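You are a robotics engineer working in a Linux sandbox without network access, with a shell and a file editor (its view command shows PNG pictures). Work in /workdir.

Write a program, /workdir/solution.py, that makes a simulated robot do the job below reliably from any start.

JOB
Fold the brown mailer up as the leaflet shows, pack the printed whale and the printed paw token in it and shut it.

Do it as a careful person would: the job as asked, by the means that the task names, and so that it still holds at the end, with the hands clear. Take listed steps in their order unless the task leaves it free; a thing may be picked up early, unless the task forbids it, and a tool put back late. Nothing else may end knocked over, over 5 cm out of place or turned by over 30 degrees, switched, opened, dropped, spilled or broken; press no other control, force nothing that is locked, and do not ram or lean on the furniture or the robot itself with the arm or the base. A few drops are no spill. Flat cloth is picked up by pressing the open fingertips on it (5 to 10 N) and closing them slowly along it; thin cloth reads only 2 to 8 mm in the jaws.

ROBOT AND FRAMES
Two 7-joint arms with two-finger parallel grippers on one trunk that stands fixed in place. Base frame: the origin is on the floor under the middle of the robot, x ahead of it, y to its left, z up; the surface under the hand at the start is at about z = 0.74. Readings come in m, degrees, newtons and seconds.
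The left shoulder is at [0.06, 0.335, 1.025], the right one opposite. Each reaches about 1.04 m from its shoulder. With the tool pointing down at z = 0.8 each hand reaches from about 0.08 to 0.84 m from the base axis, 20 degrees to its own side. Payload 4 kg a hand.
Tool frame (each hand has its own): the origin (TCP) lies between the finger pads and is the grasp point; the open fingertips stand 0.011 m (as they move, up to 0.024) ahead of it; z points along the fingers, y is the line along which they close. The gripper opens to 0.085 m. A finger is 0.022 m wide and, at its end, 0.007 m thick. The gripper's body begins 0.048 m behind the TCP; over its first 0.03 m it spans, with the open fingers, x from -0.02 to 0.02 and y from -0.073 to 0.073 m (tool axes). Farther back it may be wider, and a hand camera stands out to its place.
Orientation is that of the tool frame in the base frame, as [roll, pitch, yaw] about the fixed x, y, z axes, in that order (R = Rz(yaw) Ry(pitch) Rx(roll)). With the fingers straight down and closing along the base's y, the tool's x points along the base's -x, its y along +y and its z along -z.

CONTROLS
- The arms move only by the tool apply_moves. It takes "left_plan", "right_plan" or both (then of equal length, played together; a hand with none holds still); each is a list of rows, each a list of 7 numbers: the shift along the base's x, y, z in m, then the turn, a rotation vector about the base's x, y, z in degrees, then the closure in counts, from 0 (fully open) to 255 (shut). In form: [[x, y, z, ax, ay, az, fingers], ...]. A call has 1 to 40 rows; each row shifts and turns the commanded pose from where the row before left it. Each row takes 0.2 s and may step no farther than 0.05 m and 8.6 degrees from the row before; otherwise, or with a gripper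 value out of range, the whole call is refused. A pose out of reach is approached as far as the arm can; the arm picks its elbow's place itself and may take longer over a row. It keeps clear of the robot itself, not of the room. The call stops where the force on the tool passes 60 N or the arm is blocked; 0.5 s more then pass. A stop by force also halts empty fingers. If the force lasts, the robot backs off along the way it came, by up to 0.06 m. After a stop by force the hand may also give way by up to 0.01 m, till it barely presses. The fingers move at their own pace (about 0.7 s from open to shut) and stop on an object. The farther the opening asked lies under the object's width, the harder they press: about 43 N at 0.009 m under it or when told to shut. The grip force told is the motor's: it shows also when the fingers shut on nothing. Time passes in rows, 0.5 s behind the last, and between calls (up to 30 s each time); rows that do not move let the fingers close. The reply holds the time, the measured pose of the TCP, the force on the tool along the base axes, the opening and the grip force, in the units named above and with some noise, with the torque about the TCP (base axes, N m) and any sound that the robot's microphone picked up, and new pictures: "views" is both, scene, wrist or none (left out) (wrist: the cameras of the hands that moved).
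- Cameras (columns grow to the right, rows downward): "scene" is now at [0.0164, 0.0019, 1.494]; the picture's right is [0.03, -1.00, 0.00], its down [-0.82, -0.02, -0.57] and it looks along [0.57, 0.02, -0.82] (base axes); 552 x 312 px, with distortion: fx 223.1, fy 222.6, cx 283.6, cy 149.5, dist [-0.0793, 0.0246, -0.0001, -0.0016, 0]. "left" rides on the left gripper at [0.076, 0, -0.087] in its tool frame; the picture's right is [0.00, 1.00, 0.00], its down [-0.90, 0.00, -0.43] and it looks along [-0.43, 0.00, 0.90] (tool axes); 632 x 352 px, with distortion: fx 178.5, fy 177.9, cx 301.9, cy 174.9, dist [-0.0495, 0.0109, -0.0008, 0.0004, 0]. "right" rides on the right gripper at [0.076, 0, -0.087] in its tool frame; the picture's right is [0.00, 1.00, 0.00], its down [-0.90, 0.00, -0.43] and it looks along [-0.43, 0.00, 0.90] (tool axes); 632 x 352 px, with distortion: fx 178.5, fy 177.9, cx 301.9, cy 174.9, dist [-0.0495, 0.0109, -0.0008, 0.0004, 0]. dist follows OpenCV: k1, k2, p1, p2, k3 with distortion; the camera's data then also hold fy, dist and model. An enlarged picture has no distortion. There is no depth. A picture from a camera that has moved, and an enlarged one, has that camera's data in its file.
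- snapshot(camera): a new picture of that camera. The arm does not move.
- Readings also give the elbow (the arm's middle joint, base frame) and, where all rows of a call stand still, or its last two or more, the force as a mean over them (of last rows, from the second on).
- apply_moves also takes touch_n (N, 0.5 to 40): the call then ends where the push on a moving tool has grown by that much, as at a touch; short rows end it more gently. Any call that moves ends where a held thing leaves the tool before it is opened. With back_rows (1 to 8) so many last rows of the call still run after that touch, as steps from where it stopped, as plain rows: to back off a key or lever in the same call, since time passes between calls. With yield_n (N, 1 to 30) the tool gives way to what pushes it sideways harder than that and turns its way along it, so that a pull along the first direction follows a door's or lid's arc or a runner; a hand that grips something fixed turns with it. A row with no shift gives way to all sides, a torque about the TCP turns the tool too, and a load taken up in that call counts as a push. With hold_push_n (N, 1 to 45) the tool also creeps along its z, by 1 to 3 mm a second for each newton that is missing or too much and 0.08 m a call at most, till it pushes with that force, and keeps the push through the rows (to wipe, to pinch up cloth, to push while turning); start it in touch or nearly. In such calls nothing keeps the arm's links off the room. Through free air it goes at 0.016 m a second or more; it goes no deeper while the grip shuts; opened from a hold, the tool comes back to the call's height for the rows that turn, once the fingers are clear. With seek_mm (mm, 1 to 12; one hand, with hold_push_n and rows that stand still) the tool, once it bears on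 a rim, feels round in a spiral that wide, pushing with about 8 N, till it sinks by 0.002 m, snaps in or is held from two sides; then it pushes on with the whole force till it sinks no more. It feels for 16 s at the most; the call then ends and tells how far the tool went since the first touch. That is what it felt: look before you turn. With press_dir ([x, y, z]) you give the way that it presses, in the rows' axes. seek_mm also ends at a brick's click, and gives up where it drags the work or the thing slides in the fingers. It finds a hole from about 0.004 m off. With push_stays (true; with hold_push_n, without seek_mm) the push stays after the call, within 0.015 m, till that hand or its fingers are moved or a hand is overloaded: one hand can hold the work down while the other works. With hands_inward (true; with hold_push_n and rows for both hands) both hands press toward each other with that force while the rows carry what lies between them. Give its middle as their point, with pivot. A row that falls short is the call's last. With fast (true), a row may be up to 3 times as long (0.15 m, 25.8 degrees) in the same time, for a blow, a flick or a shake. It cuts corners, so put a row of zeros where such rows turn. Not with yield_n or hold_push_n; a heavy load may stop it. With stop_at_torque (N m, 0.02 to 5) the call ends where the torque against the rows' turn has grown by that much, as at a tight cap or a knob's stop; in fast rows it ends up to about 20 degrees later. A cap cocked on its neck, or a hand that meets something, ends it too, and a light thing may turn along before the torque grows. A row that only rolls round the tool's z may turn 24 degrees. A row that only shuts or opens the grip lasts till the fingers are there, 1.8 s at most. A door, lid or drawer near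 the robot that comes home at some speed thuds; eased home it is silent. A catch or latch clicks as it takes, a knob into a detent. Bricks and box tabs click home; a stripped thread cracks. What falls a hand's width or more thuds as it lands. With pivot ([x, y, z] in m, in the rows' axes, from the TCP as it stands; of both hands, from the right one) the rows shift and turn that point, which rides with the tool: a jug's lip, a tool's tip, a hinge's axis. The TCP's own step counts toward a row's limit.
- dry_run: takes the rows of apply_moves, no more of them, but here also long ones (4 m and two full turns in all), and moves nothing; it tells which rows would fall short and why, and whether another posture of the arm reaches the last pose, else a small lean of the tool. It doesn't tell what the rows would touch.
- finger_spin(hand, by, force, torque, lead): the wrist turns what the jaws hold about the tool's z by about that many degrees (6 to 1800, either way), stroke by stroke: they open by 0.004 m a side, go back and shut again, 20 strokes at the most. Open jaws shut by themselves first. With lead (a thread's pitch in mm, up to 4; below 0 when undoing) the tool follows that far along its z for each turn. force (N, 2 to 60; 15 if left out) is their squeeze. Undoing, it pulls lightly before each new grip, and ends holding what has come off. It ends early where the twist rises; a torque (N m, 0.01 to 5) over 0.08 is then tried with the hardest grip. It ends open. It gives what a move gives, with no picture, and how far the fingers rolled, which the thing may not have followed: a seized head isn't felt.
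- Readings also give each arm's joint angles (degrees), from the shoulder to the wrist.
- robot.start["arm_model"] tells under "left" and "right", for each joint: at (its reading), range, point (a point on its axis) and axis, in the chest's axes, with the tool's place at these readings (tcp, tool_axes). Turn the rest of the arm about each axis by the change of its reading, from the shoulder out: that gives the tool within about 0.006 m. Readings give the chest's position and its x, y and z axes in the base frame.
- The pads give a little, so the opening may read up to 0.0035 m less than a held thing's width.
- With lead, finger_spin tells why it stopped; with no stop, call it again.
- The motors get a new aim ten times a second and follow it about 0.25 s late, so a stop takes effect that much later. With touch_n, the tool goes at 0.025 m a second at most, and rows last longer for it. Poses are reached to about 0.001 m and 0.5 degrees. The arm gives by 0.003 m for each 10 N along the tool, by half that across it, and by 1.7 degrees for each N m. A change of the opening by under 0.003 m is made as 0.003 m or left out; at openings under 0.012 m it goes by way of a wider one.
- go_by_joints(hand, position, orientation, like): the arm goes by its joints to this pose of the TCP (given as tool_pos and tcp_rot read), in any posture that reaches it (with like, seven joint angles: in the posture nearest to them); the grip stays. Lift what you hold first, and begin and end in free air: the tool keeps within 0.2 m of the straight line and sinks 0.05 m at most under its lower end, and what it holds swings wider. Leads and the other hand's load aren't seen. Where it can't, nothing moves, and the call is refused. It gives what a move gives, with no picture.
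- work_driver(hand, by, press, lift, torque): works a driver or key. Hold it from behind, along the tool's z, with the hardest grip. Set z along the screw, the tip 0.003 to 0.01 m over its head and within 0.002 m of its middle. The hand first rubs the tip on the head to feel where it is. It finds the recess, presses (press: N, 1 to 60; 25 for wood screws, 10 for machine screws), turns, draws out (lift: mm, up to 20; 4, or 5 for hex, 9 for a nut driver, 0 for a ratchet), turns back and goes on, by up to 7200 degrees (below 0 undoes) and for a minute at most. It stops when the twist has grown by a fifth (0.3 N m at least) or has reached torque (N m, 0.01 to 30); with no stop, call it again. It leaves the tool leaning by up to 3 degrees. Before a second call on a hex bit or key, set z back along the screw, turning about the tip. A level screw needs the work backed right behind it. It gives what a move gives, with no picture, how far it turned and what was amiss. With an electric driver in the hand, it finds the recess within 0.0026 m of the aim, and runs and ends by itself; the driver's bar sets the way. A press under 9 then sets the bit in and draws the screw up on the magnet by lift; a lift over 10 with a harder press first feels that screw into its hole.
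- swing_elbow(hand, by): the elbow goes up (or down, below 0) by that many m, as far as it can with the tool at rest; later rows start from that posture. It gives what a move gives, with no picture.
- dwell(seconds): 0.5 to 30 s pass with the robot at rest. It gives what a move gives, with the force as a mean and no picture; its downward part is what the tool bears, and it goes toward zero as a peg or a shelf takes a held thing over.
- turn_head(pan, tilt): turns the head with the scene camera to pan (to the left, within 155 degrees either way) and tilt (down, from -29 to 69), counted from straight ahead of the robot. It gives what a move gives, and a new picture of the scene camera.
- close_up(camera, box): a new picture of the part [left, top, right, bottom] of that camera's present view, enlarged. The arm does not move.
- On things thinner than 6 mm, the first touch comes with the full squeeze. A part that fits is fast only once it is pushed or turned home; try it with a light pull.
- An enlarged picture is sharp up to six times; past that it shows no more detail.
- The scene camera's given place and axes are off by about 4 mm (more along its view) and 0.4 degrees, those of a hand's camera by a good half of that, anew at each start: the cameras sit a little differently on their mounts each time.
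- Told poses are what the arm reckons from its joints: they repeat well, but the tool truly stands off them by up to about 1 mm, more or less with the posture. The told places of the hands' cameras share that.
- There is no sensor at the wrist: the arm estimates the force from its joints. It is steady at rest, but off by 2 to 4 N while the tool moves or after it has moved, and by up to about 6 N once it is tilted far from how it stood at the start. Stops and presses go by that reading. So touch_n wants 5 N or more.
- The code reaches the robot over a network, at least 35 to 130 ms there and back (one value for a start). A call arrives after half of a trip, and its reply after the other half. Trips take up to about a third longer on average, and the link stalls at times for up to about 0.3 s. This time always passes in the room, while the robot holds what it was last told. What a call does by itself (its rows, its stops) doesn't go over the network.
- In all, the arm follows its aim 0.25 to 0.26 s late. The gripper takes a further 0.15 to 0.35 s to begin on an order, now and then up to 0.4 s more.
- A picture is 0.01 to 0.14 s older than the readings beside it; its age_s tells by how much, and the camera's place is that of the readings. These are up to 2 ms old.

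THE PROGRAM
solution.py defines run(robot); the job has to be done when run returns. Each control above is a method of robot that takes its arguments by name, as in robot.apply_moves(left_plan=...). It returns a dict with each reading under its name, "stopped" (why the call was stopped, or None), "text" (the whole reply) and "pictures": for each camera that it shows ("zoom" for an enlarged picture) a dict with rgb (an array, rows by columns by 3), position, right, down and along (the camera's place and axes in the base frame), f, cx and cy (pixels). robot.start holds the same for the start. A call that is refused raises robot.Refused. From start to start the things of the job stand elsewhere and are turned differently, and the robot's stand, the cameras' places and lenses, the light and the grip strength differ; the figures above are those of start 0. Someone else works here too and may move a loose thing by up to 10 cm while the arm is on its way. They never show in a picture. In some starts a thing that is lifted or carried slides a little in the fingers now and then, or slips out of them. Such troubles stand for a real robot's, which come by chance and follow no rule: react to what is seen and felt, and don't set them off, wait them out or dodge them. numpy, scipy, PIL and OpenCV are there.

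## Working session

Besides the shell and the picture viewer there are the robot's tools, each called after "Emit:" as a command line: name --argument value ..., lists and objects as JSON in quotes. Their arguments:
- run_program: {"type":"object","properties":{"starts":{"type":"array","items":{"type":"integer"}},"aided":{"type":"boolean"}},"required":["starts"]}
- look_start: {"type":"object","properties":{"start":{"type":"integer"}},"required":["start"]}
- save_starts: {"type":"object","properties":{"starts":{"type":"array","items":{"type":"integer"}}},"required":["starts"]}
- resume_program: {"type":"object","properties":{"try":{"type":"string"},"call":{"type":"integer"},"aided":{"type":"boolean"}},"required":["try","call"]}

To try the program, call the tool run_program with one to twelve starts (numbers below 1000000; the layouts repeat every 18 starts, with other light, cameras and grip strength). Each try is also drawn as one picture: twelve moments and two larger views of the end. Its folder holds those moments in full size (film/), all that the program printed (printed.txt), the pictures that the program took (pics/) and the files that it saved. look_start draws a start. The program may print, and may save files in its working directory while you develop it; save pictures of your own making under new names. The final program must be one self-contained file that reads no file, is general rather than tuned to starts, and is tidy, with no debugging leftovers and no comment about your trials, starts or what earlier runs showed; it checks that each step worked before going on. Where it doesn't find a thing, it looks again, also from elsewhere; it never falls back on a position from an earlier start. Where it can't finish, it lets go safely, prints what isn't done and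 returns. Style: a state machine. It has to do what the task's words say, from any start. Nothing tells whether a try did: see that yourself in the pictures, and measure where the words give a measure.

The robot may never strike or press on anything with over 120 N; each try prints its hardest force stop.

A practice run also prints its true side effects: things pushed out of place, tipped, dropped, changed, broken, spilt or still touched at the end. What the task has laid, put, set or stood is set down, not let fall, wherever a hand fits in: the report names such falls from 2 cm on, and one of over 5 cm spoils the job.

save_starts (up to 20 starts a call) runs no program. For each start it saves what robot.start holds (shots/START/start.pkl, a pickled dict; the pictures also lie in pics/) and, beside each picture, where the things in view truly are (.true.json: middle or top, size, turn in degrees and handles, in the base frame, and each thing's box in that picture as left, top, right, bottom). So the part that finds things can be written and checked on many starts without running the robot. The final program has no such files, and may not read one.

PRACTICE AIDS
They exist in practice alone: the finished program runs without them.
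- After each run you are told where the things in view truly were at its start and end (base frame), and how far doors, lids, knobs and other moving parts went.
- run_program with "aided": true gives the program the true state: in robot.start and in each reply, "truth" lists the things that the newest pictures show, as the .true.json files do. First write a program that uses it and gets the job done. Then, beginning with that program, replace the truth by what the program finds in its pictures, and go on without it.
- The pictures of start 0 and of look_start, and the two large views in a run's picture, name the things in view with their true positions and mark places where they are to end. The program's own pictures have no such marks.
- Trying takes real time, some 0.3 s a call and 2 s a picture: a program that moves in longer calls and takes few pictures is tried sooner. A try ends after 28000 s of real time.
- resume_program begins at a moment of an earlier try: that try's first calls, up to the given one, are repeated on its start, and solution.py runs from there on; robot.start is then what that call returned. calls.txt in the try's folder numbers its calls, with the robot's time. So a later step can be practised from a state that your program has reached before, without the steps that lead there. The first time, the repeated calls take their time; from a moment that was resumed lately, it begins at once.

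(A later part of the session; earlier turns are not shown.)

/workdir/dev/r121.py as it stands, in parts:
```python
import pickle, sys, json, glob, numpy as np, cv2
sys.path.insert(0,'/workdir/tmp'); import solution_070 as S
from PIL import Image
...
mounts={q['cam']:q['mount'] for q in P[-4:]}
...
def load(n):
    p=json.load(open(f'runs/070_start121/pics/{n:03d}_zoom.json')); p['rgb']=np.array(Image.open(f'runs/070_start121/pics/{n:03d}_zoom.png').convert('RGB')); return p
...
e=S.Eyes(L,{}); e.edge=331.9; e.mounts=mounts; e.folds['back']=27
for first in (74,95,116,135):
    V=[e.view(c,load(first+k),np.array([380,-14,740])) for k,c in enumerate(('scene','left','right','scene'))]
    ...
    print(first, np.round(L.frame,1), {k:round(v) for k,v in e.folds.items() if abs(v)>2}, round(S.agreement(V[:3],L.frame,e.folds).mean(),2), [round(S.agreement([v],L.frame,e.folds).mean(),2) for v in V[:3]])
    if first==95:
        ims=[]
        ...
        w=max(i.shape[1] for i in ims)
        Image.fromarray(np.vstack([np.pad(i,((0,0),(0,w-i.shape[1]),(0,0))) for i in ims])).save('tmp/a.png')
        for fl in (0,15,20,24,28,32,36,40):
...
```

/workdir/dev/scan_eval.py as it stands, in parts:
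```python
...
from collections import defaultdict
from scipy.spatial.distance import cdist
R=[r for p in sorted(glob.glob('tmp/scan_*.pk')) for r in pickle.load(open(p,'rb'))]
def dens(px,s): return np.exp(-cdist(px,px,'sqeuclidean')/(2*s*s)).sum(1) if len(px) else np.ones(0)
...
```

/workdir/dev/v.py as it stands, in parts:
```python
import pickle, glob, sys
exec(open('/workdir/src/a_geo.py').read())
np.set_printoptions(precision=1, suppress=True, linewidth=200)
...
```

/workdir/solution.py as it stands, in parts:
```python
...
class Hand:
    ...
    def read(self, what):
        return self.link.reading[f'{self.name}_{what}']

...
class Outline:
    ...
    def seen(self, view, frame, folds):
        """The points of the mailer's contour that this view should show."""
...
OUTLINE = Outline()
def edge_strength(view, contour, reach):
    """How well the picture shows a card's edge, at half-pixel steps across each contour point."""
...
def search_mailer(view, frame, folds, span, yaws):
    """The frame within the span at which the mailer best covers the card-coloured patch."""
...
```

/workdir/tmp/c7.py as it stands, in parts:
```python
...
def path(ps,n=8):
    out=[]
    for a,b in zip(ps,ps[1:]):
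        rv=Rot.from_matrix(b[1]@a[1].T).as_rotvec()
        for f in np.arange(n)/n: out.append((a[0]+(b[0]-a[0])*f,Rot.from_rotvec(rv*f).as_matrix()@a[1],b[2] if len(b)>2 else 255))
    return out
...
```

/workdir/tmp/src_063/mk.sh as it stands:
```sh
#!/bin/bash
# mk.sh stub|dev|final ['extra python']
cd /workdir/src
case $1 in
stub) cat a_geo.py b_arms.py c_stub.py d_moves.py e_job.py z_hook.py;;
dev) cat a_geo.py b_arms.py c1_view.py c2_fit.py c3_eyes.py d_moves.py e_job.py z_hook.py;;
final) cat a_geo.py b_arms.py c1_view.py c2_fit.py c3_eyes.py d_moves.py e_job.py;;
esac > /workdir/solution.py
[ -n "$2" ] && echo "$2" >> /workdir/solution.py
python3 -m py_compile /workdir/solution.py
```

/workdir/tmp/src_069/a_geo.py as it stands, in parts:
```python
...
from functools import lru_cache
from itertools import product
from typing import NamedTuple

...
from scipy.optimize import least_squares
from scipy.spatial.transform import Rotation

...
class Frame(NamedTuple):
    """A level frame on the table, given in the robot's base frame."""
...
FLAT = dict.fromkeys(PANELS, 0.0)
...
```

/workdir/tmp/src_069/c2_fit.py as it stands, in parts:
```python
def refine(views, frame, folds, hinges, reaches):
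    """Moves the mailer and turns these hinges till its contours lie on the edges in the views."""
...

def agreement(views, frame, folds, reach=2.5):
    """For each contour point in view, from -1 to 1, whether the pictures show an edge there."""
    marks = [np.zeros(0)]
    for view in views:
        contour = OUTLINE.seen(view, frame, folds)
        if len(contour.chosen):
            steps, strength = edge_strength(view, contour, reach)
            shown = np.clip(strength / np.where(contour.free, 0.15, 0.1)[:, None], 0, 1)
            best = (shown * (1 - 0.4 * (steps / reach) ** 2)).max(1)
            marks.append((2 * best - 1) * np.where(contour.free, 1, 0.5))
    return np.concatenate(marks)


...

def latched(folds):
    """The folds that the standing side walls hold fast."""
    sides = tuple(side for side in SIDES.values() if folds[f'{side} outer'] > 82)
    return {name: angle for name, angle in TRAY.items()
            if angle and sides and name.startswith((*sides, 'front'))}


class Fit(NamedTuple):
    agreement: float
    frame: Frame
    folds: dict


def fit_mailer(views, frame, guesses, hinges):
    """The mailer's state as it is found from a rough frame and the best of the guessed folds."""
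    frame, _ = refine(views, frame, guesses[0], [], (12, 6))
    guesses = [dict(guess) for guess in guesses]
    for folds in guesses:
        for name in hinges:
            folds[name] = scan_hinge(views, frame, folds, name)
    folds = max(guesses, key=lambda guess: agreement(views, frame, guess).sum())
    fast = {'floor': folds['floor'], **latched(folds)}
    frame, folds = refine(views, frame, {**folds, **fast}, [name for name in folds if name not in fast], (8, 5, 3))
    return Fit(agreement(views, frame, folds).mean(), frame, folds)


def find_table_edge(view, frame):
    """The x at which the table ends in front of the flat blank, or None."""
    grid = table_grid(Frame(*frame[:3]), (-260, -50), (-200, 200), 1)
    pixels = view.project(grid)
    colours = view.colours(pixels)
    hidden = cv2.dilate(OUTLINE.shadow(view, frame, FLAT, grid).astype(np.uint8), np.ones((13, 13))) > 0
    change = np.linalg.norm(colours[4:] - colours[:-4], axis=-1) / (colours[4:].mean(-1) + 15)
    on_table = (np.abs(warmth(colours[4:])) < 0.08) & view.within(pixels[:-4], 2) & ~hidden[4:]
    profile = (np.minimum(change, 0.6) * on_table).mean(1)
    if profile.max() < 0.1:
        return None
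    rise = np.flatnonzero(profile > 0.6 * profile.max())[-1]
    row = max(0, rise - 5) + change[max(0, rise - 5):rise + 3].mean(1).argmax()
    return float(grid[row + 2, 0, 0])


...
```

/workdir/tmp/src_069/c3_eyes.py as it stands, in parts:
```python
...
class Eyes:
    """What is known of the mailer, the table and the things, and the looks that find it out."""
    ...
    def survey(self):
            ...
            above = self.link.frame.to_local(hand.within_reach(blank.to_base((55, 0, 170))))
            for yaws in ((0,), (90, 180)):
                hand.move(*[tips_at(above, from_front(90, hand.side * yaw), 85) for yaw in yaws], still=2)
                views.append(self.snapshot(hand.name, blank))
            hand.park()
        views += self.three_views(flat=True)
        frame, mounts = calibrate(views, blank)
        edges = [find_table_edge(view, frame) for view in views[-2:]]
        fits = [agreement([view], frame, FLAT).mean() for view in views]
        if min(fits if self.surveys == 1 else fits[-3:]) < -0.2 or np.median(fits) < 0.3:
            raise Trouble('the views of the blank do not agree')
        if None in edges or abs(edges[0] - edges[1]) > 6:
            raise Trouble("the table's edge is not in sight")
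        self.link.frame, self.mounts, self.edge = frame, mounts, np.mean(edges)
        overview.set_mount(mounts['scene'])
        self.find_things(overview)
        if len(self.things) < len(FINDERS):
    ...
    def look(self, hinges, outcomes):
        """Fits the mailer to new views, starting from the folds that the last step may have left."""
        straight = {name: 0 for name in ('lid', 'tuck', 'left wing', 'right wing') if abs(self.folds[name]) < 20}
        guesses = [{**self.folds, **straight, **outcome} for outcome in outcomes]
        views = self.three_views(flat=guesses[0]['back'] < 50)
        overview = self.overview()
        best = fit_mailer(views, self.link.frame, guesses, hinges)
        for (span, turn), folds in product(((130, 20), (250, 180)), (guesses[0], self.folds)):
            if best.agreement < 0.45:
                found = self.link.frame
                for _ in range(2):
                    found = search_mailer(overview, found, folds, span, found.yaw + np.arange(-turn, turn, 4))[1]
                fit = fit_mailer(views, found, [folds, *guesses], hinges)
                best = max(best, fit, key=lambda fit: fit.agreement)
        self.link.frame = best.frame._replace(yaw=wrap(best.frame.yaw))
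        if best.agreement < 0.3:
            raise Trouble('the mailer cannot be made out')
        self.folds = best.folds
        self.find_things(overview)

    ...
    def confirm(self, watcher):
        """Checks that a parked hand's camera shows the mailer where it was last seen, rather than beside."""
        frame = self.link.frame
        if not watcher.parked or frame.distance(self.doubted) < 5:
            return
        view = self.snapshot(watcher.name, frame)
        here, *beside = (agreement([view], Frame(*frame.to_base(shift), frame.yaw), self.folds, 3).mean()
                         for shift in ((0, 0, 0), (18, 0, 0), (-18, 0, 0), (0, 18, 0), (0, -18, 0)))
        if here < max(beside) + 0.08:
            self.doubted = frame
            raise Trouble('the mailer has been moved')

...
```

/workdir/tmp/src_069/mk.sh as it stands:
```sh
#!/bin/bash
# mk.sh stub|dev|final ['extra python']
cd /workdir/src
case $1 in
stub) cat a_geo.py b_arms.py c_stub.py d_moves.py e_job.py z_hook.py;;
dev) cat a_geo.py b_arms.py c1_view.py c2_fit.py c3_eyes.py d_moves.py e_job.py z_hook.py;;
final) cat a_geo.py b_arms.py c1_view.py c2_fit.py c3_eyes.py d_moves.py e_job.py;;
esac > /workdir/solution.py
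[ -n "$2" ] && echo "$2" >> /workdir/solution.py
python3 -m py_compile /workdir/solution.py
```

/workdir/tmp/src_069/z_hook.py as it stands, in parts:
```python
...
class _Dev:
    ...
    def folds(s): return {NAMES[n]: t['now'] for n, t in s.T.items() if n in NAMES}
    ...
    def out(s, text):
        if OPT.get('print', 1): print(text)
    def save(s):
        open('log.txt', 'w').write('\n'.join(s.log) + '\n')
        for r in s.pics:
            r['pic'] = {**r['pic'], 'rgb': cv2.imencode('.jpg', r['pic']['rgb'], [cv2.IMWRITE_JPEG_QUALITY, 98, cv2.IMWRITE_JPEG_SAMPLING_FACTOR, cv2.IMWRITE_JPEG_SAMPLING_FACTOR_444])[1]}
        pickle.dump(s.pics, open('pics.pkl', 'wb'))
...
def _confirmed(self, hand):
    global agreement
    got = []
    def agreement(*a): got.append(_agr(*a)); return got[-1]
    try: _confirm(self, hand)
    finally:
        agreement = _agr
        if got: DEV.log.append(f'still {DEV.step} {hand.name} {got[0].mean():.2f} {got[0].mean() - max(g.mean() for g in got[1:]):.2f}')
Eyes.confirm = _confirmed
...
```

```bash
cd /workdir; cat > tmp/e.py <<'EOF'
exec(open('dev/ed.py').read())
s=open('src/c2_fit.py').read()
a=s.index('def agreement('); b=s.index('def latched(')
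s=s[:a]+'''def edge_marks(view, contour, reach):
    """For each point of the contour, from -1 to 1, whether the picture shows an edge there."""
    if not len(contour.chosen):
        return np.zeros(0)
    steps, strength = edge_strength(view, contour, reach)
    shown = np.clip(strength / np.where(contour.free, 0.15, 0.1)[:, None], 0, 1)
    best = (shown * (1 - 0.4 * (steps / reach) ** 2)).max(1)
    return (2 * best - 1) * np.where(contour.free, 1, 0.5)


def agreement(views, frame, folds, reach=2.5):
    """The mean mark of the mailer's contour in these views."""
    marks = np.concatenate([edge_marks(view, OUTLINE.seen(view, frame, folds), reach) for view in views])
    return marks.mean() if len(marks) else -1


def support(views, frame, folds):
    """How much of the contour the views bear out. Parts that fall on the same edge share its credit."""
    total = 0
    for view in views:
        contour = OUTLINE.seen(view, frame, folds)
        marks = edge_marks(view, contour, 2.5)
        crowding = np.exp(-cdist(contour.pixels, contour.pixels, 'sqeuclidean') / 32).sum(1)
        total += np.minimum(marks, marks / crowding).sum()
    return total


def scan_hinge(views, frame, folds, name):
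    """The angle of one hinge that the views bear out best; the present one where they show nothing."""
    free = name.endswith(('ear', 'wing', 'tuck', 'front', 'back'))
    angles = np.arange(-9, 125 if free else 94, 1.5 if name in ('back', 'lid') else 3)
    scores = np.array([support(views, frame, {**folds, name: angle}) for angle in angles])
    return float(angles[np.argmax(scores - np.abs(angles - folds[name]) / 60)])


'''+s[b:]
s=s.replace("key=lambda guess: agreement(views, frame, guess).sum())","key=lambda guess: support(views, frame, guess))")
s=s.replace("Fit(agreement(views, frame, folds).mean(), frame, folds)","Fit(agreement(views, frame, folds), frame, folds)")
open('src/c2_fit.py','w').write(s)
s=open('src/c3_eyes.py').read()
s=s.replace("agreement([view], frame, FLAT).mean()","agreement([view], frame, FLAT)").replace("self.folds, 3).mean()","self.folds, 3)")
open('src/c3_eyes.py','w').write(s)
s=open('src/a_geo.py').read()
s=s.replace("from scipy.spatial.transform","from scipy.spatial.distance import cdist\nfrom scipy.spatial.transform")
open('src/a_geo.py','w').write(s)
s=open('src/z_hook.py').read()
s=s.replace("{got[0].mean():.2f} {got[0].mean() - max(g.mean() for g in got[1:]):.2f}","{got[0]:.2f} {got[0] - max(got[1:]):.2f}")
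open('src/z_hook.py','w').write(s)
EOF
python3 tmp/e.py; grep -n "agreement(" src/[a-e]*.py | grep -v c_stub; src/mk.sh final; cp solution.py tmp/solution_new.py
sed -e 's/import solution_070 as S/import solution_new as S/' -e 's/if first==95:/if 0:/' dev/r121.py > tmp/r.py; python3 tmp/r.py | tail -4
cat > dev/regress.py <<'EOF'
import pickle, sys, time, glob, importlib, numpy as np, cv2
cv2.setNumThreads(1)
sys.path.insert(0,'/workdir/tmp'); S=importlib.import_module(sys.argv[1])
def relook(P,i):
    r=P[i]; recs=P[i:i+4]
    class L: frame=S.Frame(*r['frame']); reading={'pictures':{}}
    e=S.Eyes(L,{}); e.edge=r['edge']; e.folds=dict(r['belief']); V=[]
    for q in recs:
        e.mounts[q['cam']]=q['mount']; V.append(e.view(q['cam'],{**q['pic'],'rgb':cv2.imdecode(q['pic']['rgb'],1)},q['centre']))
    e.three_views=lambda flat: V[:3]; e.overview=lambda: V[3]; e.find_things=lambda v: None; t=time.time()
    try: e.look(*r['creases']); ok='ok'
    except S.Trouble: ok='LOST'
    m=recs[-1]['T']['brown mailer']; tf=np.array([m['centre'][0]*1000,m['centre'][1]*1000,740,m['yaw']+90])
    return dict(step=r['step'],n=r['n'],ok=ok,err=(np.array(L.frame)-tf)[[0,1,3]],tilt=m['tilt'],est=dict(e.folds),true={n:a for n,a in recs[-1]['folds'].items()},hinges=r['creases'][0],t=time.time()-t)
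def do(path):
    P=pickle.load(open(path,'rb'))
    return [dict(relook(P,i),run=path[5:-9]) for i,r in enumerate(P) if 'creases' in r and r['T'] and r['creases'][0] and [q['cam'] for q in P[i:i+4]]==['scene','left','right','scene']]
if __name__=='__main__':
    from multiprocessing import Pool
    paths=[p for p in sorted(glob.glob('runs/*/pics.pkl')) if p[5:8] in ('057','058','061','063','064')]
    with Pool(2) as p: R=sum(p.map(do,paths,1),[])
    pickle.dump(R,open(f'tmp/reg_{sys.argv[1]}.pk','wb'))
    print(len(R),'mean t',np.mean([r['t'] for r in R]))
    for r in R:
        bad={n:(round(r['est'][n]),round(r['true'][n])) for n in r['hinges'] if n in r['true'] and abs(r['est'][n]-r['true'][n])>6}
        if bad or r['ok']!='ok' or (r['tilt']<5 and np.abs(r['err']).max()>3): print(r['run'],r['n'],r['step'],r['ok'],r['err'].round(1),bad)
EOF
time OMP_NUM_THREADS=1 OPENBLAS_NUM_THREADS=1 python3 dev/regress.py solution_new
```

```text
src/c2_fit.py:27:def agreement(views, frame, folds, reach=2.5):
src/c2_fit.py:75:    return Fit(agreement(views, frame, folds), frame, folds)
src/c3_eyes.py:95:        fits = [agreement([view], frame, FLAT) for view in views]
src/c3_eyes.py:170:        here, *beside = (agreement([view], Frame(*frame.to_base(shift), frame.yaw), self.folds, 3)
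74 [ 3.794e+02 -1.410e+01  7.401e+02 -7.000e-01] {'back': 28, 'tuck': 2} 0.93 [np.float64(0.95), np.float64(0.95), np.float64(0.9)]
95 [ 3.795e+02 -1.390e+01  7.401e+02 -5.000e-01] {'floor': 28, 'front': 68, 'back': 29, 'tuck': 2} 0.81 [np.float64(0.79), np.float64(0.89), np.float64(0.74)]
116 [ 3.788e+02 -1.380e+01  7.401e+02 -4.000e-01] {'floor': 28, 'front': 69, 'back': 29, 'tuck': 2, 'right front ear': 2, 'right inner': -3} 0.79 [np.float64(0.8), np.float64(0.86), np.float64(0.71)]
135 [ 3.788e+02 -1.390e+01  7.401e+02 -4.000e-01] {'floor': 28, 'front': 68, 'back': 29, 'tuck': 2, 'right inner': -3} 0.8 [np.float64(0.75), np.float64(0.88), np.float64(0.76)]
363 mean t 2.489567193118009
058_start30 119 raise the back wall ok [-5.4 -0.9  0.4] {'back': (0, 27)}
064_start45 421 shut the lid ok [-0.2 -1.2 -0.8] {'lid': (94, 2)}
real	8m16.084s
user	15m4.080s
sys	0m1.553s
```

```bash
cd /workdir; cat > tmp/r2.py <<'EOF'
exec(open('tmp/r.py').read().split("for first in")[0].replace('print(','str('))
np.set_printoptions(precision=0,suppress=True,linewidth=200)
V=[e.view(c,load(95+k),np.array([380,-14,740])) for k,c in enumerate(('scene','left','right'))]
fr=S.Frame(379.6,-13.9,740.1,-.5); A=np.arange(57,100,3); print(A)
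for fl in (26,27,28):
    f={**S.FLAT,'back':28,'floor':fl}
    for v in V: print(fl,v.camera.ljust(5),np.array([S.support([v],fr,{**f,'front':a}) for a in A]))
fr2,_=S.refine(V,S.Frame(379.4,-14.1,740.1,-.7),{**S.FLAT,'back':28,'front':85},[],(12,6)); print(fr2)
f={**S.FLAT,'back':28,'floor':28}
print(np.array([S.support(V,fr2,{**f,'front':a}) for a in A]))
ims=[]
for v in V:
    im=cv2.resize(v.picture['rgb'],None,fx=3,fy=3,interpolation=cv2.INTER_CUBIC); g={**f,'floor':27.5,'front':84}; c=S.OUTLINE.seen(v,fr,g); m=S.edge_marks(v,c,2.5)
    sel=np.isin(S.OUTLINE.panel[c.chosen],[i for i,n in enumerate(S.PANELS) if 'front' in n])
    for p,k in zip(c.pixels,m): cv2.circle(im,tuple((p*3+1).round().astype(int).tolist()),2,(0,0,255) if k>0 else (255,0,0),-1)
    lo=(c.pixels[sel].min(0)*3-50).clip(0).astype(int); hi=(c.pixels[sel].max(0)*3+50).astype(int); im=im[lo[1]:hi[1],lo[0]:hi[0]]
    ims.append(im if im.shape[1]>im.shape[0] else np.rot90(im))
w=max(i.shape[1] for i in ims)
Image.fromarray(np.vstack([np.pad(i,((0,0),(0,w-i.shape[1]),(0,0))) for i in ims])).save('tmp/a.png')
EOF
python3 tmp/r2.py
cat > tmp/r3.py <<'EOF'
import sys; sys.argv=['',sys.argv[1]]
exec(open('dev/regress.py').read().split("if __name__")[0])
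P=pickle.load(open('runs/064_start45/pics.pkl','rb'))
for i,r in enumerate(P):
    if 'creases' in r and r['step'].startswith('shut'):
        o=relook(P,i); print(r['n'],np.round(r['frame']),o['err'].round(1),{n:(round(r['belief'][n]),round(o['est'][n]),round(o['true'].get(n,-99))) for n in ('back','lid','tuck','left wing','right wing')},r['creases'][0])
EOF
python3 tmp/r3.py solution_070; python3 tmp/r3.py solution_new
```

```text
[57 60 63 66 69 72 75 78 81 84 87 90 93 96 99]
26 scene [ 84.  85.  85.  85.  85.  87.  91.  95. 104. 111. 112. 112. 111. 107. 100.]
26 left  [36. 39. 45. 52. 74. 72. 66. 69. 79. 78. 75. 66. 62. 62. 60.]
26 right [40. 46. 40. 44. 54. 57. 63. 57. 67. 72. 71. 66. 54. 53. 54.]
27 scene [ 86.  86.  86.  87.  88.  92.  96. 106. 113. 114. 114. 112. 105. 100. 101.]
27 left  [47. 54. 54. 77. 84. 78. 75. 86. 88. 85. 81. 69. 68. 68. 69.]
27 right [52. 50. 45. 56. 62. 69. 64. 66. 78. 79. 77. 66. 60. 62. 61.]
28 scene [ 85.  85.  85.  88.  91.  96. 105. 112. 113. 113. 110. 100.  99. 100. 102.]
28 left  [51. 55. 64. 85. 81. 67. 76. 84. 84. 83. 70. 66. 65. 64. 65.]
28 right [54. 47. 51. 62. 65. 60. 60. 70. 75. 75. 70. 58. 58. 59. 58.]
Frame(x=np.float64(381.58183778474495), y=np.float64(-13.963175636708858), z=740.1, yaw=np.float64(-0.4711136067679825))
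[176. 174. 213. 228. 196. 166. 203. 216. 216. 204. 176. 174. 175. 175. 173.]
421 [446. -89. 739. -50.] [-0.  -1.3 -0.6] {'back': (89, 90, 91), 'lid': (0, 3, 2), 'tuck': (65, 66, 66), 'left wing': (93, 93, 94), 'right wing': (97, 96, 96)} ['lid']
428 [532. -85. 739.  -9.] [ 0.4 -1.5 -0.3] {'back': (89, 90, 91), 'lid': (0, 3, 2), 'tuck': (65, 65, 66), 'left wing': (93, 94, 94), 'right wing': (97, 96, 96)} ['lid', 'back']
435 [529. -86. 739. -10.] [ 0.3 -1.2 -0.2] {'back': (89, 90, 91), 'lid': (0, 3, 2), 'tuck': (65, 65, 66), 'left wing': (93, 93, 94), 'right wing': (97, 96, 96)} ['lid', 'back']
442 [529. -82. 739.  -5.] [ 0.3 -1.1 -0.3] {'back': (89, 90, 91), 'lid': (0, 3, 2), 'tuck': (65, 65, 66), 'left wing': (93, 93, 94), 'right wing': (97, 96, 96)} ['lid', 'back']
421 [446. -89. 739. -50.] [-0.2 -1.2 -0.8] {'back': (89, 88, 91), 'lid': (0, 94, 2), 'tuck': (65, 88, 66), 'left wing': (93, 93, 94), 'right wing': (97, 97, 96)} ['lid']
428 [532. -85. 739.  -9.] [ 0.4 -1.5 -0.3] {'back': (89, 90, 91), 'lid': (0, 3, 2), 'tuck': (65, 65, 66), 'left wing': (93, 94, 94), 'right wing': (97, 96, 96)} ['lid', 'back']
435 [529. -86. 739. -10.] [ 0.3 -1.2 -0.2] {'back': (89, 90, 91), 'lid': (0, 3, 2), 'tuck': (65, 65, 66), 'left wing': (93, 93, 94), 'right wing': (97, 96, 96)} ['lid', 'back']
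442 [529. -82. 739.  -5.] [ 0.3 -1.1 -0.3] {'back': (89, 90, 91), 'lid': (0, 3, 2), 'tuck': (65, 65, 66), 'left wing': (93, 93, 94), 'right wing': (97, 96, 96)} ['lid', 'back']
```

View /workdir/tmp/a.png

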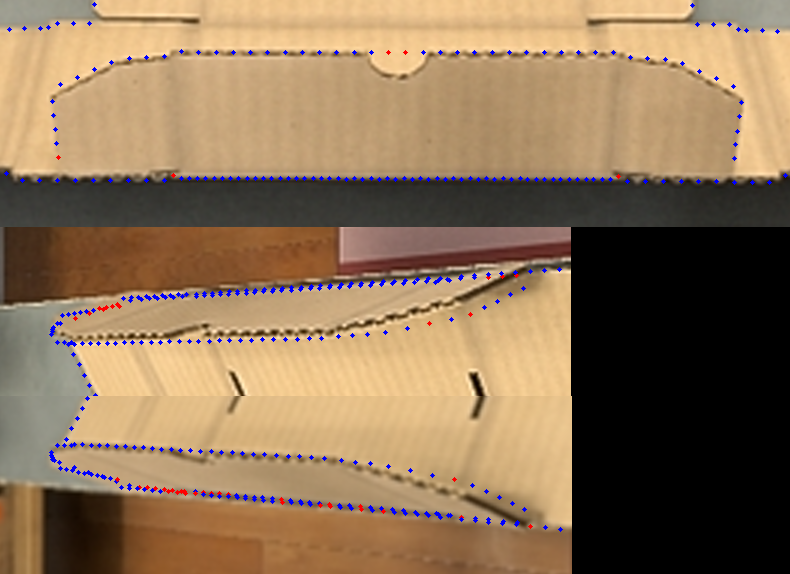

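```bash
cd /workdir; cat > tmp/e.py <<'EOF'
s=open('src/c2_fit.py').read()
a=s.index('class Fit('); b=s.index('def find_table_edge(')
s=s[:a]+'''class Fit(NamedTuple):
    support: float
    agreement: float
    frame: Frame
    folds: dict


def fit_mailer(views, frame, guess, hinges):
    """The mailer's state as it is found from a rough frame and guessed folds, these hinges being in doubt."""
    frame, folds = refine(views, frame, guess, [], (12, 6))
    for name in hinges:
        folds[name] = scan_hinge(views, frame, folds, name)
    fast = latched(folds) if folds['floor'] else {'floor': 0, **latched(folds)}
    frame, folds = refine(views, frame, {**folds, **fast}, [name for name in folds if name not in fast], (8, 5, 3))
    return Fit(support(views, frame, folds), agreement(views, frame, folds), frame, folds)


'''+s[b:]
open('src/c2_fit.py','w').write(s)
s=open('src/c3_eyes.py').read()
a=s.index("        best = fit_mailer(views, self.link.frame, guesses, hinges)"); b=s.index("        self.link.frame = best.frame._replace")
s=s[:a]+'''
        def best_fit(frame, guesses):
            return max((fit_mailer(views, frame, guess, hinges) for guess in guesses), key=attrgetter('support'))

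        best = best_fit(self.link.frame, guesses)
        for span, turn in ((130, 20), (250, 180)):
            if best.agreement < 0.45:
                for folds in (guesses[0], self.folds):
                    found = self.link.frame
                    for _ in range(2):
                        found = search_mailer(overview, found, folds, span, found.yaw + np.arange(-turn, turn, 4))[1]
                    best = max(best, best_fit(found, [self.folds, *guesses]), key=attrgetter('support'))
'''+s[b:]
open('src/c3_eyes.py','w').write(s)
s=open('src/a_geo.py').read()
s=s.replace("from itertools import product\n","from operator import attrgetter\n")
open('src/a_geo.py','w').write(s)
EOF
cp -r src tmp/src_071; python3 tmp/e.py; grep -n "product(" src/[a-e]*.py; src/mk.sh final; cp solution.py tmp/solution_new.py; python3 tmp/r.py | tail -4;  time python3 tmp/r3.py solution_new; grep -n "floor'" src/[a-e]*.py
```

```text
74 [ 3.794e+02 -1.410e+01  7.401e+02 -7.000e-01] {'back': 28, 'tuck': 2} 0.93 [np.float64(0.95), np.float64(0.95), np.float64(0.9)]
95 [ 3.799e+02 -1.390e+01  7.401e+02 -5.000e-01] {'floor': 27, 'front': 84, 'back': 28, 'left front ear': -4, 'right front ear': -5} 0.82 [np.float64(0.89), np.float64(0.87), np.float64(0.7)]
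116 [ 3.799e+02 -1.380e+01  7.401e+02 -5.000e-01] {'floor': 26, 'front': 84, 'back': 26, 'left front ear': -7, 'right front ear': -8} 0.82 [np.float64(0.9), np.float64(0.88), np.float64(0.68)]
135 [ 3.795e+02 -1.370e+01  7.401e+02 -5.000e-01] {'floor': 25, 'front': 84, 'back': 26, 'tuck': 2, 'left front ear': -8, 'right front ear': -8, 'right inner': -2} 0.81 [np.float64(0.9), np.float64(0.89), np.float64(0.65)]
421 [446. -89. 739. -50.] [-0.1 -1.5 -1.3] {'back': (89, 88, 91), 'lid': (0, 95, 2), 'tuck': (65, 70, 66), 'left wing': (93, 93, 94), 'right wing': (97, 97, 96)} ['lid']
428 [532. -85. 739.  -9.] [ 0.4 -1.5 -0.2] {'back': (89, 90, 91), 'lid': (0, 3, 2), 'tuck': (65, 65, 66), 'left wing': (93, 94, 94), 'right wing': (97, 96, 96)} ['lid', 'back']
435 [529. -86. 739. -10.] [ 0.3 -1.2 -0.2] {'back': (89, 90, 91), 'lid': (0, 3, 2), 'tuck': (65, 65, 66), 'left wing': (93, 93, 94), 'right wing': (97, 96, 96)} ['lid', 'back']
442 [529. -82. 739.  -5.] [ 0.3 -1.1 -0.3] {'back': (89, 90, 91), 'lid': (0, 3, 2), 'tuck': (65, 65, 66), 'left wing': (93, 93, 94), 'right wing': (97, 96, 96)} ['lid', 'back']
src/a_geo.py:117:    add('floor', '', (49, 0), (-1, 0), mirrored([(-49, 83), (49, 83)]))
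src/a_geo.py:118:    add('front', 'floor', (-49, 0), (-1, 0), mirrored([(-49, 80), (-107.8, 80)]))
src/a_geo.py:119:    add('back', 'floor', (49, 0), (1, 0), mirrored([(49, 80), (108, 80)]))
src/a_geo.py:127:                ('outer', 'floor', 83, [(-50.3, 83), (50.3, 83), (50.3, 142.4), (-50.3, 142.4)]),
src/c2_fit.py:71:    fast = latched(folds) if folds['floor'] else {'floor': 0, **latched(folds)}
src/e_job.py:62:                 [{'front': 85, 'floor': 0}, {'front': 85, 'floor': 28}], after=to_edge),
src/e_job.py:64:                 [{'back': 87, 'floor': 0, 'left back ear': -10, 'right back ear': -10}]),
real	1m18.537s
user	1m18.632s
sys	0m0.088s
```

```bash
cd /workdir; cat > tmp/r4.py <<'EOF'
import sys; sys.argv=['',sys.argv[1]]
exec(open('dev/regress.py').read().split("if __name__")[0])
from PIL import Image
P=pickle.load(open('runs/064_start45/pics.pkl','rb')); F=S.fit_mailer; got=[]
def fit(views,frame,guess,hinges):
    r=F(views,frame,guess,hinges); got.append((r,views)); print(np.round(frame),round(guess['lid']),'->',np.round(r.frame),round(r.folds['lid']),round(r.support),round(r.agreement,2),[round(S.agreement([v],r.frame,r.folds),2) for v in views]); return r
S.fit_mailer=fit
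i=[i for i,r in enumerate(P) if 'creases' in r and r['n']==421][0]; relook(P,i)
m=P[i+3]['T']['brown mailer']; tf=S.Frame(m['centre'][0]*1000,m['centre'][1]*1000,739.5,m['yaw']+90)
r,V=max(got,key=lambda g:g[0].support); t=fit(V,tf,{**P[i]['belief'],**P[i+3]['folds']},[])
ims=[]
for v in V:
    row=[]
    for q in (r,t):
        im=v.picture['rgb'].copy(); c=S.OUTLINE.seen(v,q.frame,q.folds); mk=S.edge_marks(v,c,2.5)
        for p,k in zip(c.pixels,mk): cv2.circle(im,tuple(p.round().astype(int).tolist()),1,(0,0,255) if k>0 else (255,0,0),-1)
        row.append(im)
    ims.append(np.hstack(row))
w=max(i.shape[1] for i in ims)
Image.fromarray(np.vstack([np.pad(i,((0,0),(0,w-i.shape[1]),(0,0))) for i in ims])).save('tmp/a.png')
EOF
python3 tmp/r4.py solution_new
```

```text
[446. -89. 739. -50.] 90 -> [451. -87. 739. -48.] 91 -395 -0.63 [np.float64(-0.65), np.float64(-0.64), np.float64(-0.6)]
[446. -89. 739. -50.] 40 -> [448. -85. 739. -46.] 91 -353 -0.58 [np.float64(-0.56), np.float64(-0.59), np.float64(-0.6)]
[541. -89. 739. -18.] 0 -> [536. -85. 739.  -9.] 85 -377 -0.52 [np.float64(-0.08), np.float64(-0.79), np.float64(-0.68)]
[541. -89. 739. -18.] 90 -> [535. -86. 739. -12.] 86 -443 -0.55 [np.float64(-0.2), np.float64(-0.71), np.float64(-0.7)]
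[541. -89. 739. -18.] 40 -> [535. -88. 739. -15.] 82 -403 -0.58 [np.float64(-0.25), np.float64(-0.79), np.float64(-0.72)]
[446. -74. 739. -18.] 0 -> [452. -79. 739.  -0.] 95 0 0.48 [np.float64(0.23), np.float64(0.56), np.float64(0.66)]
[446. -74. 739. -18.] 90 -> [451. -81. 739.  -8.] 91 -220 -0.13 [np.float64(-0.17), np.float64(-0.19), np.float64(0.02)]
[446. -74. 739. -18.] 40 -> [455. -81. 739.  -6.] 93 -165 -0.05 [np.float64(-0.22), np.float64(-0.06), np.float64(0.16)]
[452. -78. 740.   1.] 2 -> [452. -79. 740.   1.] 2 252 0.89 [np.float64(0.83), np.float64(0.92), np.float64(0.92)]
```

View /workdir/tmp/a.png

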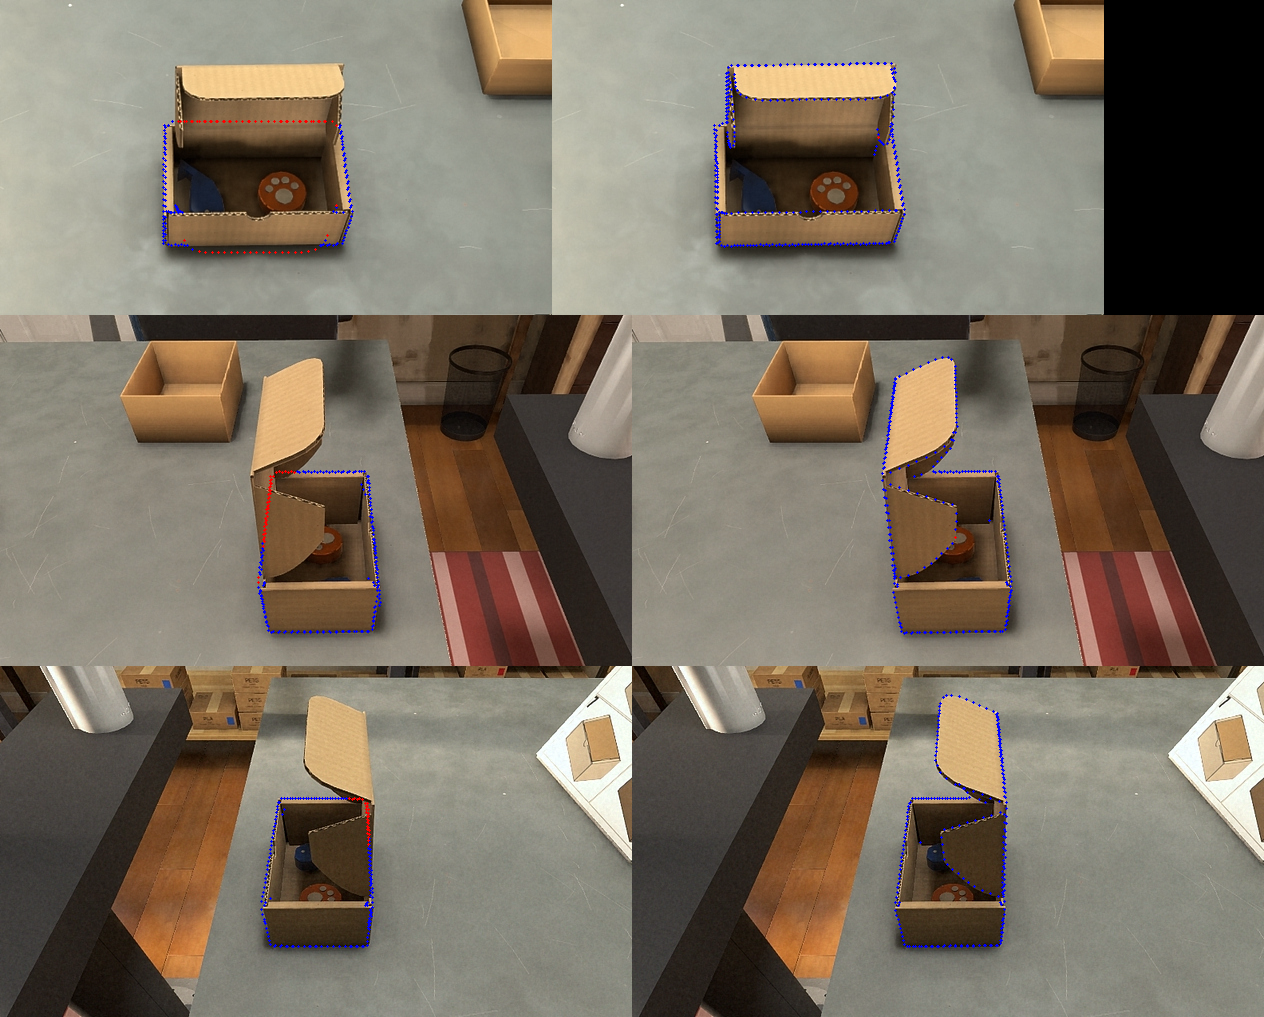

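```bash
cd /workdir; cat > tmp/e.py <<'EOF'
s=open('src/c2_fit.py').read()
a=s.index('def find_table_edge(')
s=s[:a]+'''def best_fit(views, frame, guesses, hinges):
    """The best that comes of the guesses. It is fitted once more, for a rough frame misleads the hinges' scan."""
    fit = max((fit_mailer(views, frame, guess, hinges) for guess in guesses), key=attrgetter('support'))
    return max(fit, fit_mailer(views, fit.frame, fit.folds, hinges), key=attrgetter('support'))


'''+s[a:]
open('src/c2_fit.py','w').write(s)
s=open('src/c3_eyes.py').read()
a=s.index("\n        def best_fit(frame"); b=s.index("        self.link.frame = best.frame._replace")
s=s[:a]+'''        best = best_fit(views, self.link.frame, guesses, hinges)
        for (span, turn), folds in product(((130, 20), (250, 180)), (self.folds, guesses[0])):
            if best.agreement < 0.5:
                found = self.link.frame
                for _ in range(2):
                    found = search_mailer(overview, found, folds, span, found.yaw + np.arange(-turn, turn, 4))[1]
                best = max(best, best_fit(views, found, [self.folds, *guesses], hinges), key=attrgetter('support'))
'''+s[b:]
open('src/c3_eyes.py','w').write(s)
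s=open('src/a_geo.py').read()
s=s.replace("from operator import attrgetter\n","from itertools import product\nfrom operator import attrgetter\n")
open('src/a_geo.py','w').write(s)
EOF
python3 tmp/e.py; sed -n '/def look/,/def follow/p' src/c3_eyes.py; src/mk.sh final; cp solution.py tmp/solution_new.py; python3 tmp/r.py | tail -4;  time python3 tmp/r3.py solution_new; grep -ho "fit[0-9.-]*$" runs/06[134]_*/log.txt | sed 's/fit//' | sort -n | head -40 | tr '\n' ' '
```

```text
    def look(self, hinges, outcomes):
        """Fits the mailer to new views, starting from the folds that the last step may have left."""
        straight = {name: 0 for name in ('lid', 'tuck', 'left wing', 'right wing') if abs(self.folds[name]) < 20}
        guesses = [{**self.folds, **straight, **outcome} for outcome in outcomes]
        views = self.three_views(flat=guesses[0]['back'] < 50)
        overview = self.overview()
        best = best_fit(views, self.link.frame, guesses, hinges)
        for (span, turn), folds in product(((130, 20), (250, 180)), (self.folds, guesses[0])):
            if best.agreement < 0.5:
                found = self.link.frame
                for _ in range(2):
                    found = search_mailer(overview, found, folds, span, found.yaw + np.arange(-turn, turn, 4))[1]
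                best = max(best, best_fit(views, found, [self.folds, *guesses], hinges), key=attrgetter('support'))
        self.link.frame = best.frame._replace(yaw=wrap(best.frame.yaw))
        if best.agreement < 0.3:
            raise Trouble('the mailer cannot be made out')
        self.folds = best.folds
        self.find_things(overview)

    def follow(self, hinges, outcomes):
74 [ 3.794e+02 -1.410e+01  7.401e+02 -7.000e-01] {'back': 28, 'tuck': 2} 0.93 [np.float64(0.95), np.float64(0.95), np.float64(0.9)]
95 [ 3.799e+02 -1.390e+01  7.401e+02 -5.000e-01] {'floor': 27, 'front': 84, 'back': 28, 'left front ear': -4, 'right front ear': -5} 0.82 [np.float64(0.89), np.float64(0.87), np.float64(0.7)]
116 [ 3.799e+02 -1.380e+01  7.401e+02 -5.000e-01] {'floor': 26, 'front': 84, 'back': 26, 'left front ear': -7, 'right front ear': -8} 0.82 [np.float64(0.9), np.float64(0.88), np.float64(0.68)]
135 [ 3.795e+02 -1.370e+01  7.401e+02 -5.000e-01] {'floor': 25, 'front': 84, 'back': 26, 'tuck': 2, 'left front ear': -8, 'right front ear': -8, 'right inner': -2} 0.81 [np.float64(0.9), np.float64(0.89), np.float64(0.65)]
421 [446. -89. 739. -50.] [ 0.3 -1.1 -0.2] {'back': (89, 90, 91), 'lid': (0, 3, 2), 'tuck': (65, 66, 66), 'left wing': (93, 92, 94), 'right wing': (97, 96, 96)} ['lid']
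428 [532. -85. 739.  -9.] [ 0.4 -1.5 -0.3] {'back': (89, 90, 91), 'lid': (0, 2, 2), 'tuck': (65, 65, 66), 'left wing': (93, 94, 94), 'right wing': (97, 96, 96)} ['lid', 'back']
435 [529. -86. 739. -10.] [ 0.3 -1.2 -0.2] {'back': (89, 90, 91), 'lid': (0, 3, 2), 'tuck': (65, 65, 66), 'left wing': (93, 93, 94), 'right wing': (97, 96, 96)} ['lid', 'back']
442 [529. -82. 739.  -5.] [ 0.3 -1.1 -0.3] {'back': (89, 90, 91), 'lid': (0, 3, 2), 'tuck': (65, 65, 66), 'left wing': (93, 94, 94), 'right wing': (97, 96, 96)} ['lid', 'back']
-0.49 -0.46 -0.43 -0.41 0.00 0.00 0.00 0.00 0.00 0.00 0.00 0.00 0.00 0.00 0.00 0.00 0.00 0.00 0.00 0.00 0.00 0.49 0.50 0.56 0.56 0.56 0.57 0.59 0.59 0.59 0.60 0.60 0.60 0.62 0.62 0.62 0.63 0.63 0.64 0.64 
real	1m4.950s
user	1m5.053s
sys	0m0.068s
```

```bash
cd /workdir; python3 - <<'EOF'
s=open('dev/regress.py').read()
s=s.replace("    e=S.Eyes(L,{})","""    if len(sys.argv)>2:
        rng=np.random.default_rng(i+len(P)); a=rng.uniform(0,6.3); d=rng.uniform(5,100); L.frame=S.Frame(*(np.array(L.frame)+[d*np.cos(a),d*np.sin(a),0,rng.uniform(-15,15)]))
    e=S.Eyes(L,{})""")
s=s.replace("    with Pool(2)","    if len(sys.argv)>2: paths=paths[::5]\n    with Pool(2)")
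open('dev/regress.py','w').write(s)
EOF
export OMP_NUM_THREADS=1 OPENBLAS_NUM_THREADS=1; (python3 dev/regress.py solution_new; python3 dev/regress.py solution_new moved) > tmp/reg.txt 2>&1; cat tmp/reg.txt
```

```text
Still running in the background as job /tmp/bash_jobs.1000/485df3f0424b (pid 5956).
```

```bash
cd /workdir; cat tmp/reg.txt; ls /tmp/bash_jobs.1000/485df3f0424b; ps aux | grep regress | head -5
```

```text
363 mean t 3.913943152125545
058_start30 119 raise the back wall ok [-5.6 -0.7  0.3] {'back': (0, 27)}
83 mean t 9.924027451549668
058_start30 81 raise the back wall LOST [-0.6 -0.9  0.1] {}
058_start30 119 raise the back wall ok [-5.5 -0.7  0.3] {'back': (1, 27)}
pid
rc
stderr
stdout
waiter
agent     6190  0.0  0.0   4320  2664 ?        S    08:12   0:00 grep regress
```

```bash
cd /workdir; python3 - <<'EOF'
s=open('src/e_job.py').read()
a="""[{'back': 87, 'floor': 0, 'left back ear': -10, 'right back ear': -10}]),"""
assert a in s
s=s.replace(a,"""[{'back': 87, 'floor': 0, 'left back ear': -10, 'right back ear': -10}, {'floor': 28}]),""")
open('src/e_job.py','w').write(s)
EOF
src/mk.sh final; cp solution.py tmp/solution_new.py
cat > tmp/r5.py <<'EOF'
import sys; sys.argv=['','solution_new']
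exec(open('dev/regress.py').read().split("if __name__")[0])
def go(path):
    P=pickle.load(open(path,'rb')); out=[]
    for i,r in enumerate(P):
        if 'creases' in r and r['step'].startswith('raise the back') and r['T']:
            r['creases']=(r['creases'][0],list(r['creases'][1])+[{'floor':28}])
            o=relook(P,i); out.append(f"{path[5:-9]} {r['n']} {o['ok']} {o['err'].round(1)} tilt{o['tilt']} floor {o['est']['floor']:.0f} back {o['est']['back']:.0f}/{o['true']['back']:.0f}")
    return out
from multiprocessing import Pool
with Pool(2) as p: print('\n'.join(sum(p.map(go,[q for q in sorted(glob.glob('runs/*/pics.pkl')) if q[5:8] in ('058','061')],1),[])))
EOF
OMP_NUM_THREADS=1 OPENBLAS_NUM_THREADS=1 python3 tmp/r5.py; awk 'length>120' solution.py; python3 -m pyflakes solution.py 2>&1 | head
```

```text
058_start18 86 ok [ 0.1 -0.1 -0.3] tilt0 floor 0 back 88/88
058_start27 85 ok [-0.4  0.3  0.4] tilt0 floor 0 back 88/88
058_start29 98 ok [ 0.8 -1.5  0.2] tilt0 floor 0 back 88/88
058_start30 81 ok [-0.6 -0.9  0.1] tilt0 floor 0 back 27/27
058_start30 100 ok [-0.5 -0.7  0.1] tilt0 floor 0 back 28/27
058_start30 119 ok [-5.7 -0.8  0.4] tilt27 floor 28 back 28/27
058_start31 114 ok [ 0.7  1.1 -0.2] tilt0 floor 0 back 87/87
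058_start32 98 ok [-0.5  0.1 -0.2] tilt0 floor 0 back 88/88
058_start35 97 ok [ 0.5 -0.1 -0.3] tilt0 floor 0 back 88/88
061_start19 86 ok [-0.1 -0.8  0.2] tilt0 floor 0 back 88/88
061_start20 114 ok [-0.6 -0.2  0.3] tilt0 floor 0 back 88/88
061_start21 97 ok [0.3 0.4 0.3] tilt0 floor 0 back 88/88
061_start22 98 ok [ 0.3 -0.8 -0.2] tilt0 floor 0 back 88/88
061_start23 89 ok [ 0.6 -0.1  0.3] tilt0 floor 0 back 87/87
061_start24 86 ok [0.7 0.2 0.4] tilt0 floor 0 back 88/88
061_start30 85 ok [-0.3 -1.4  0.2] tilt0 floor 0 back 87/87
061_start34 86 ok [0.1 0.1 0.3] tilt0 floor 0 back 88/88
python3.13: No module named pyflakes
```

```bash
cd /workdir; rm -f tmp/scan_*.pk; cp -r src tmp/src_072; md5sum solution.py; tail -3 solution.py
```

```text
4c2edfec62a108c4d25f9da17b0ebb14  solution.py

def run(robot):
    Job(robot).run()
```

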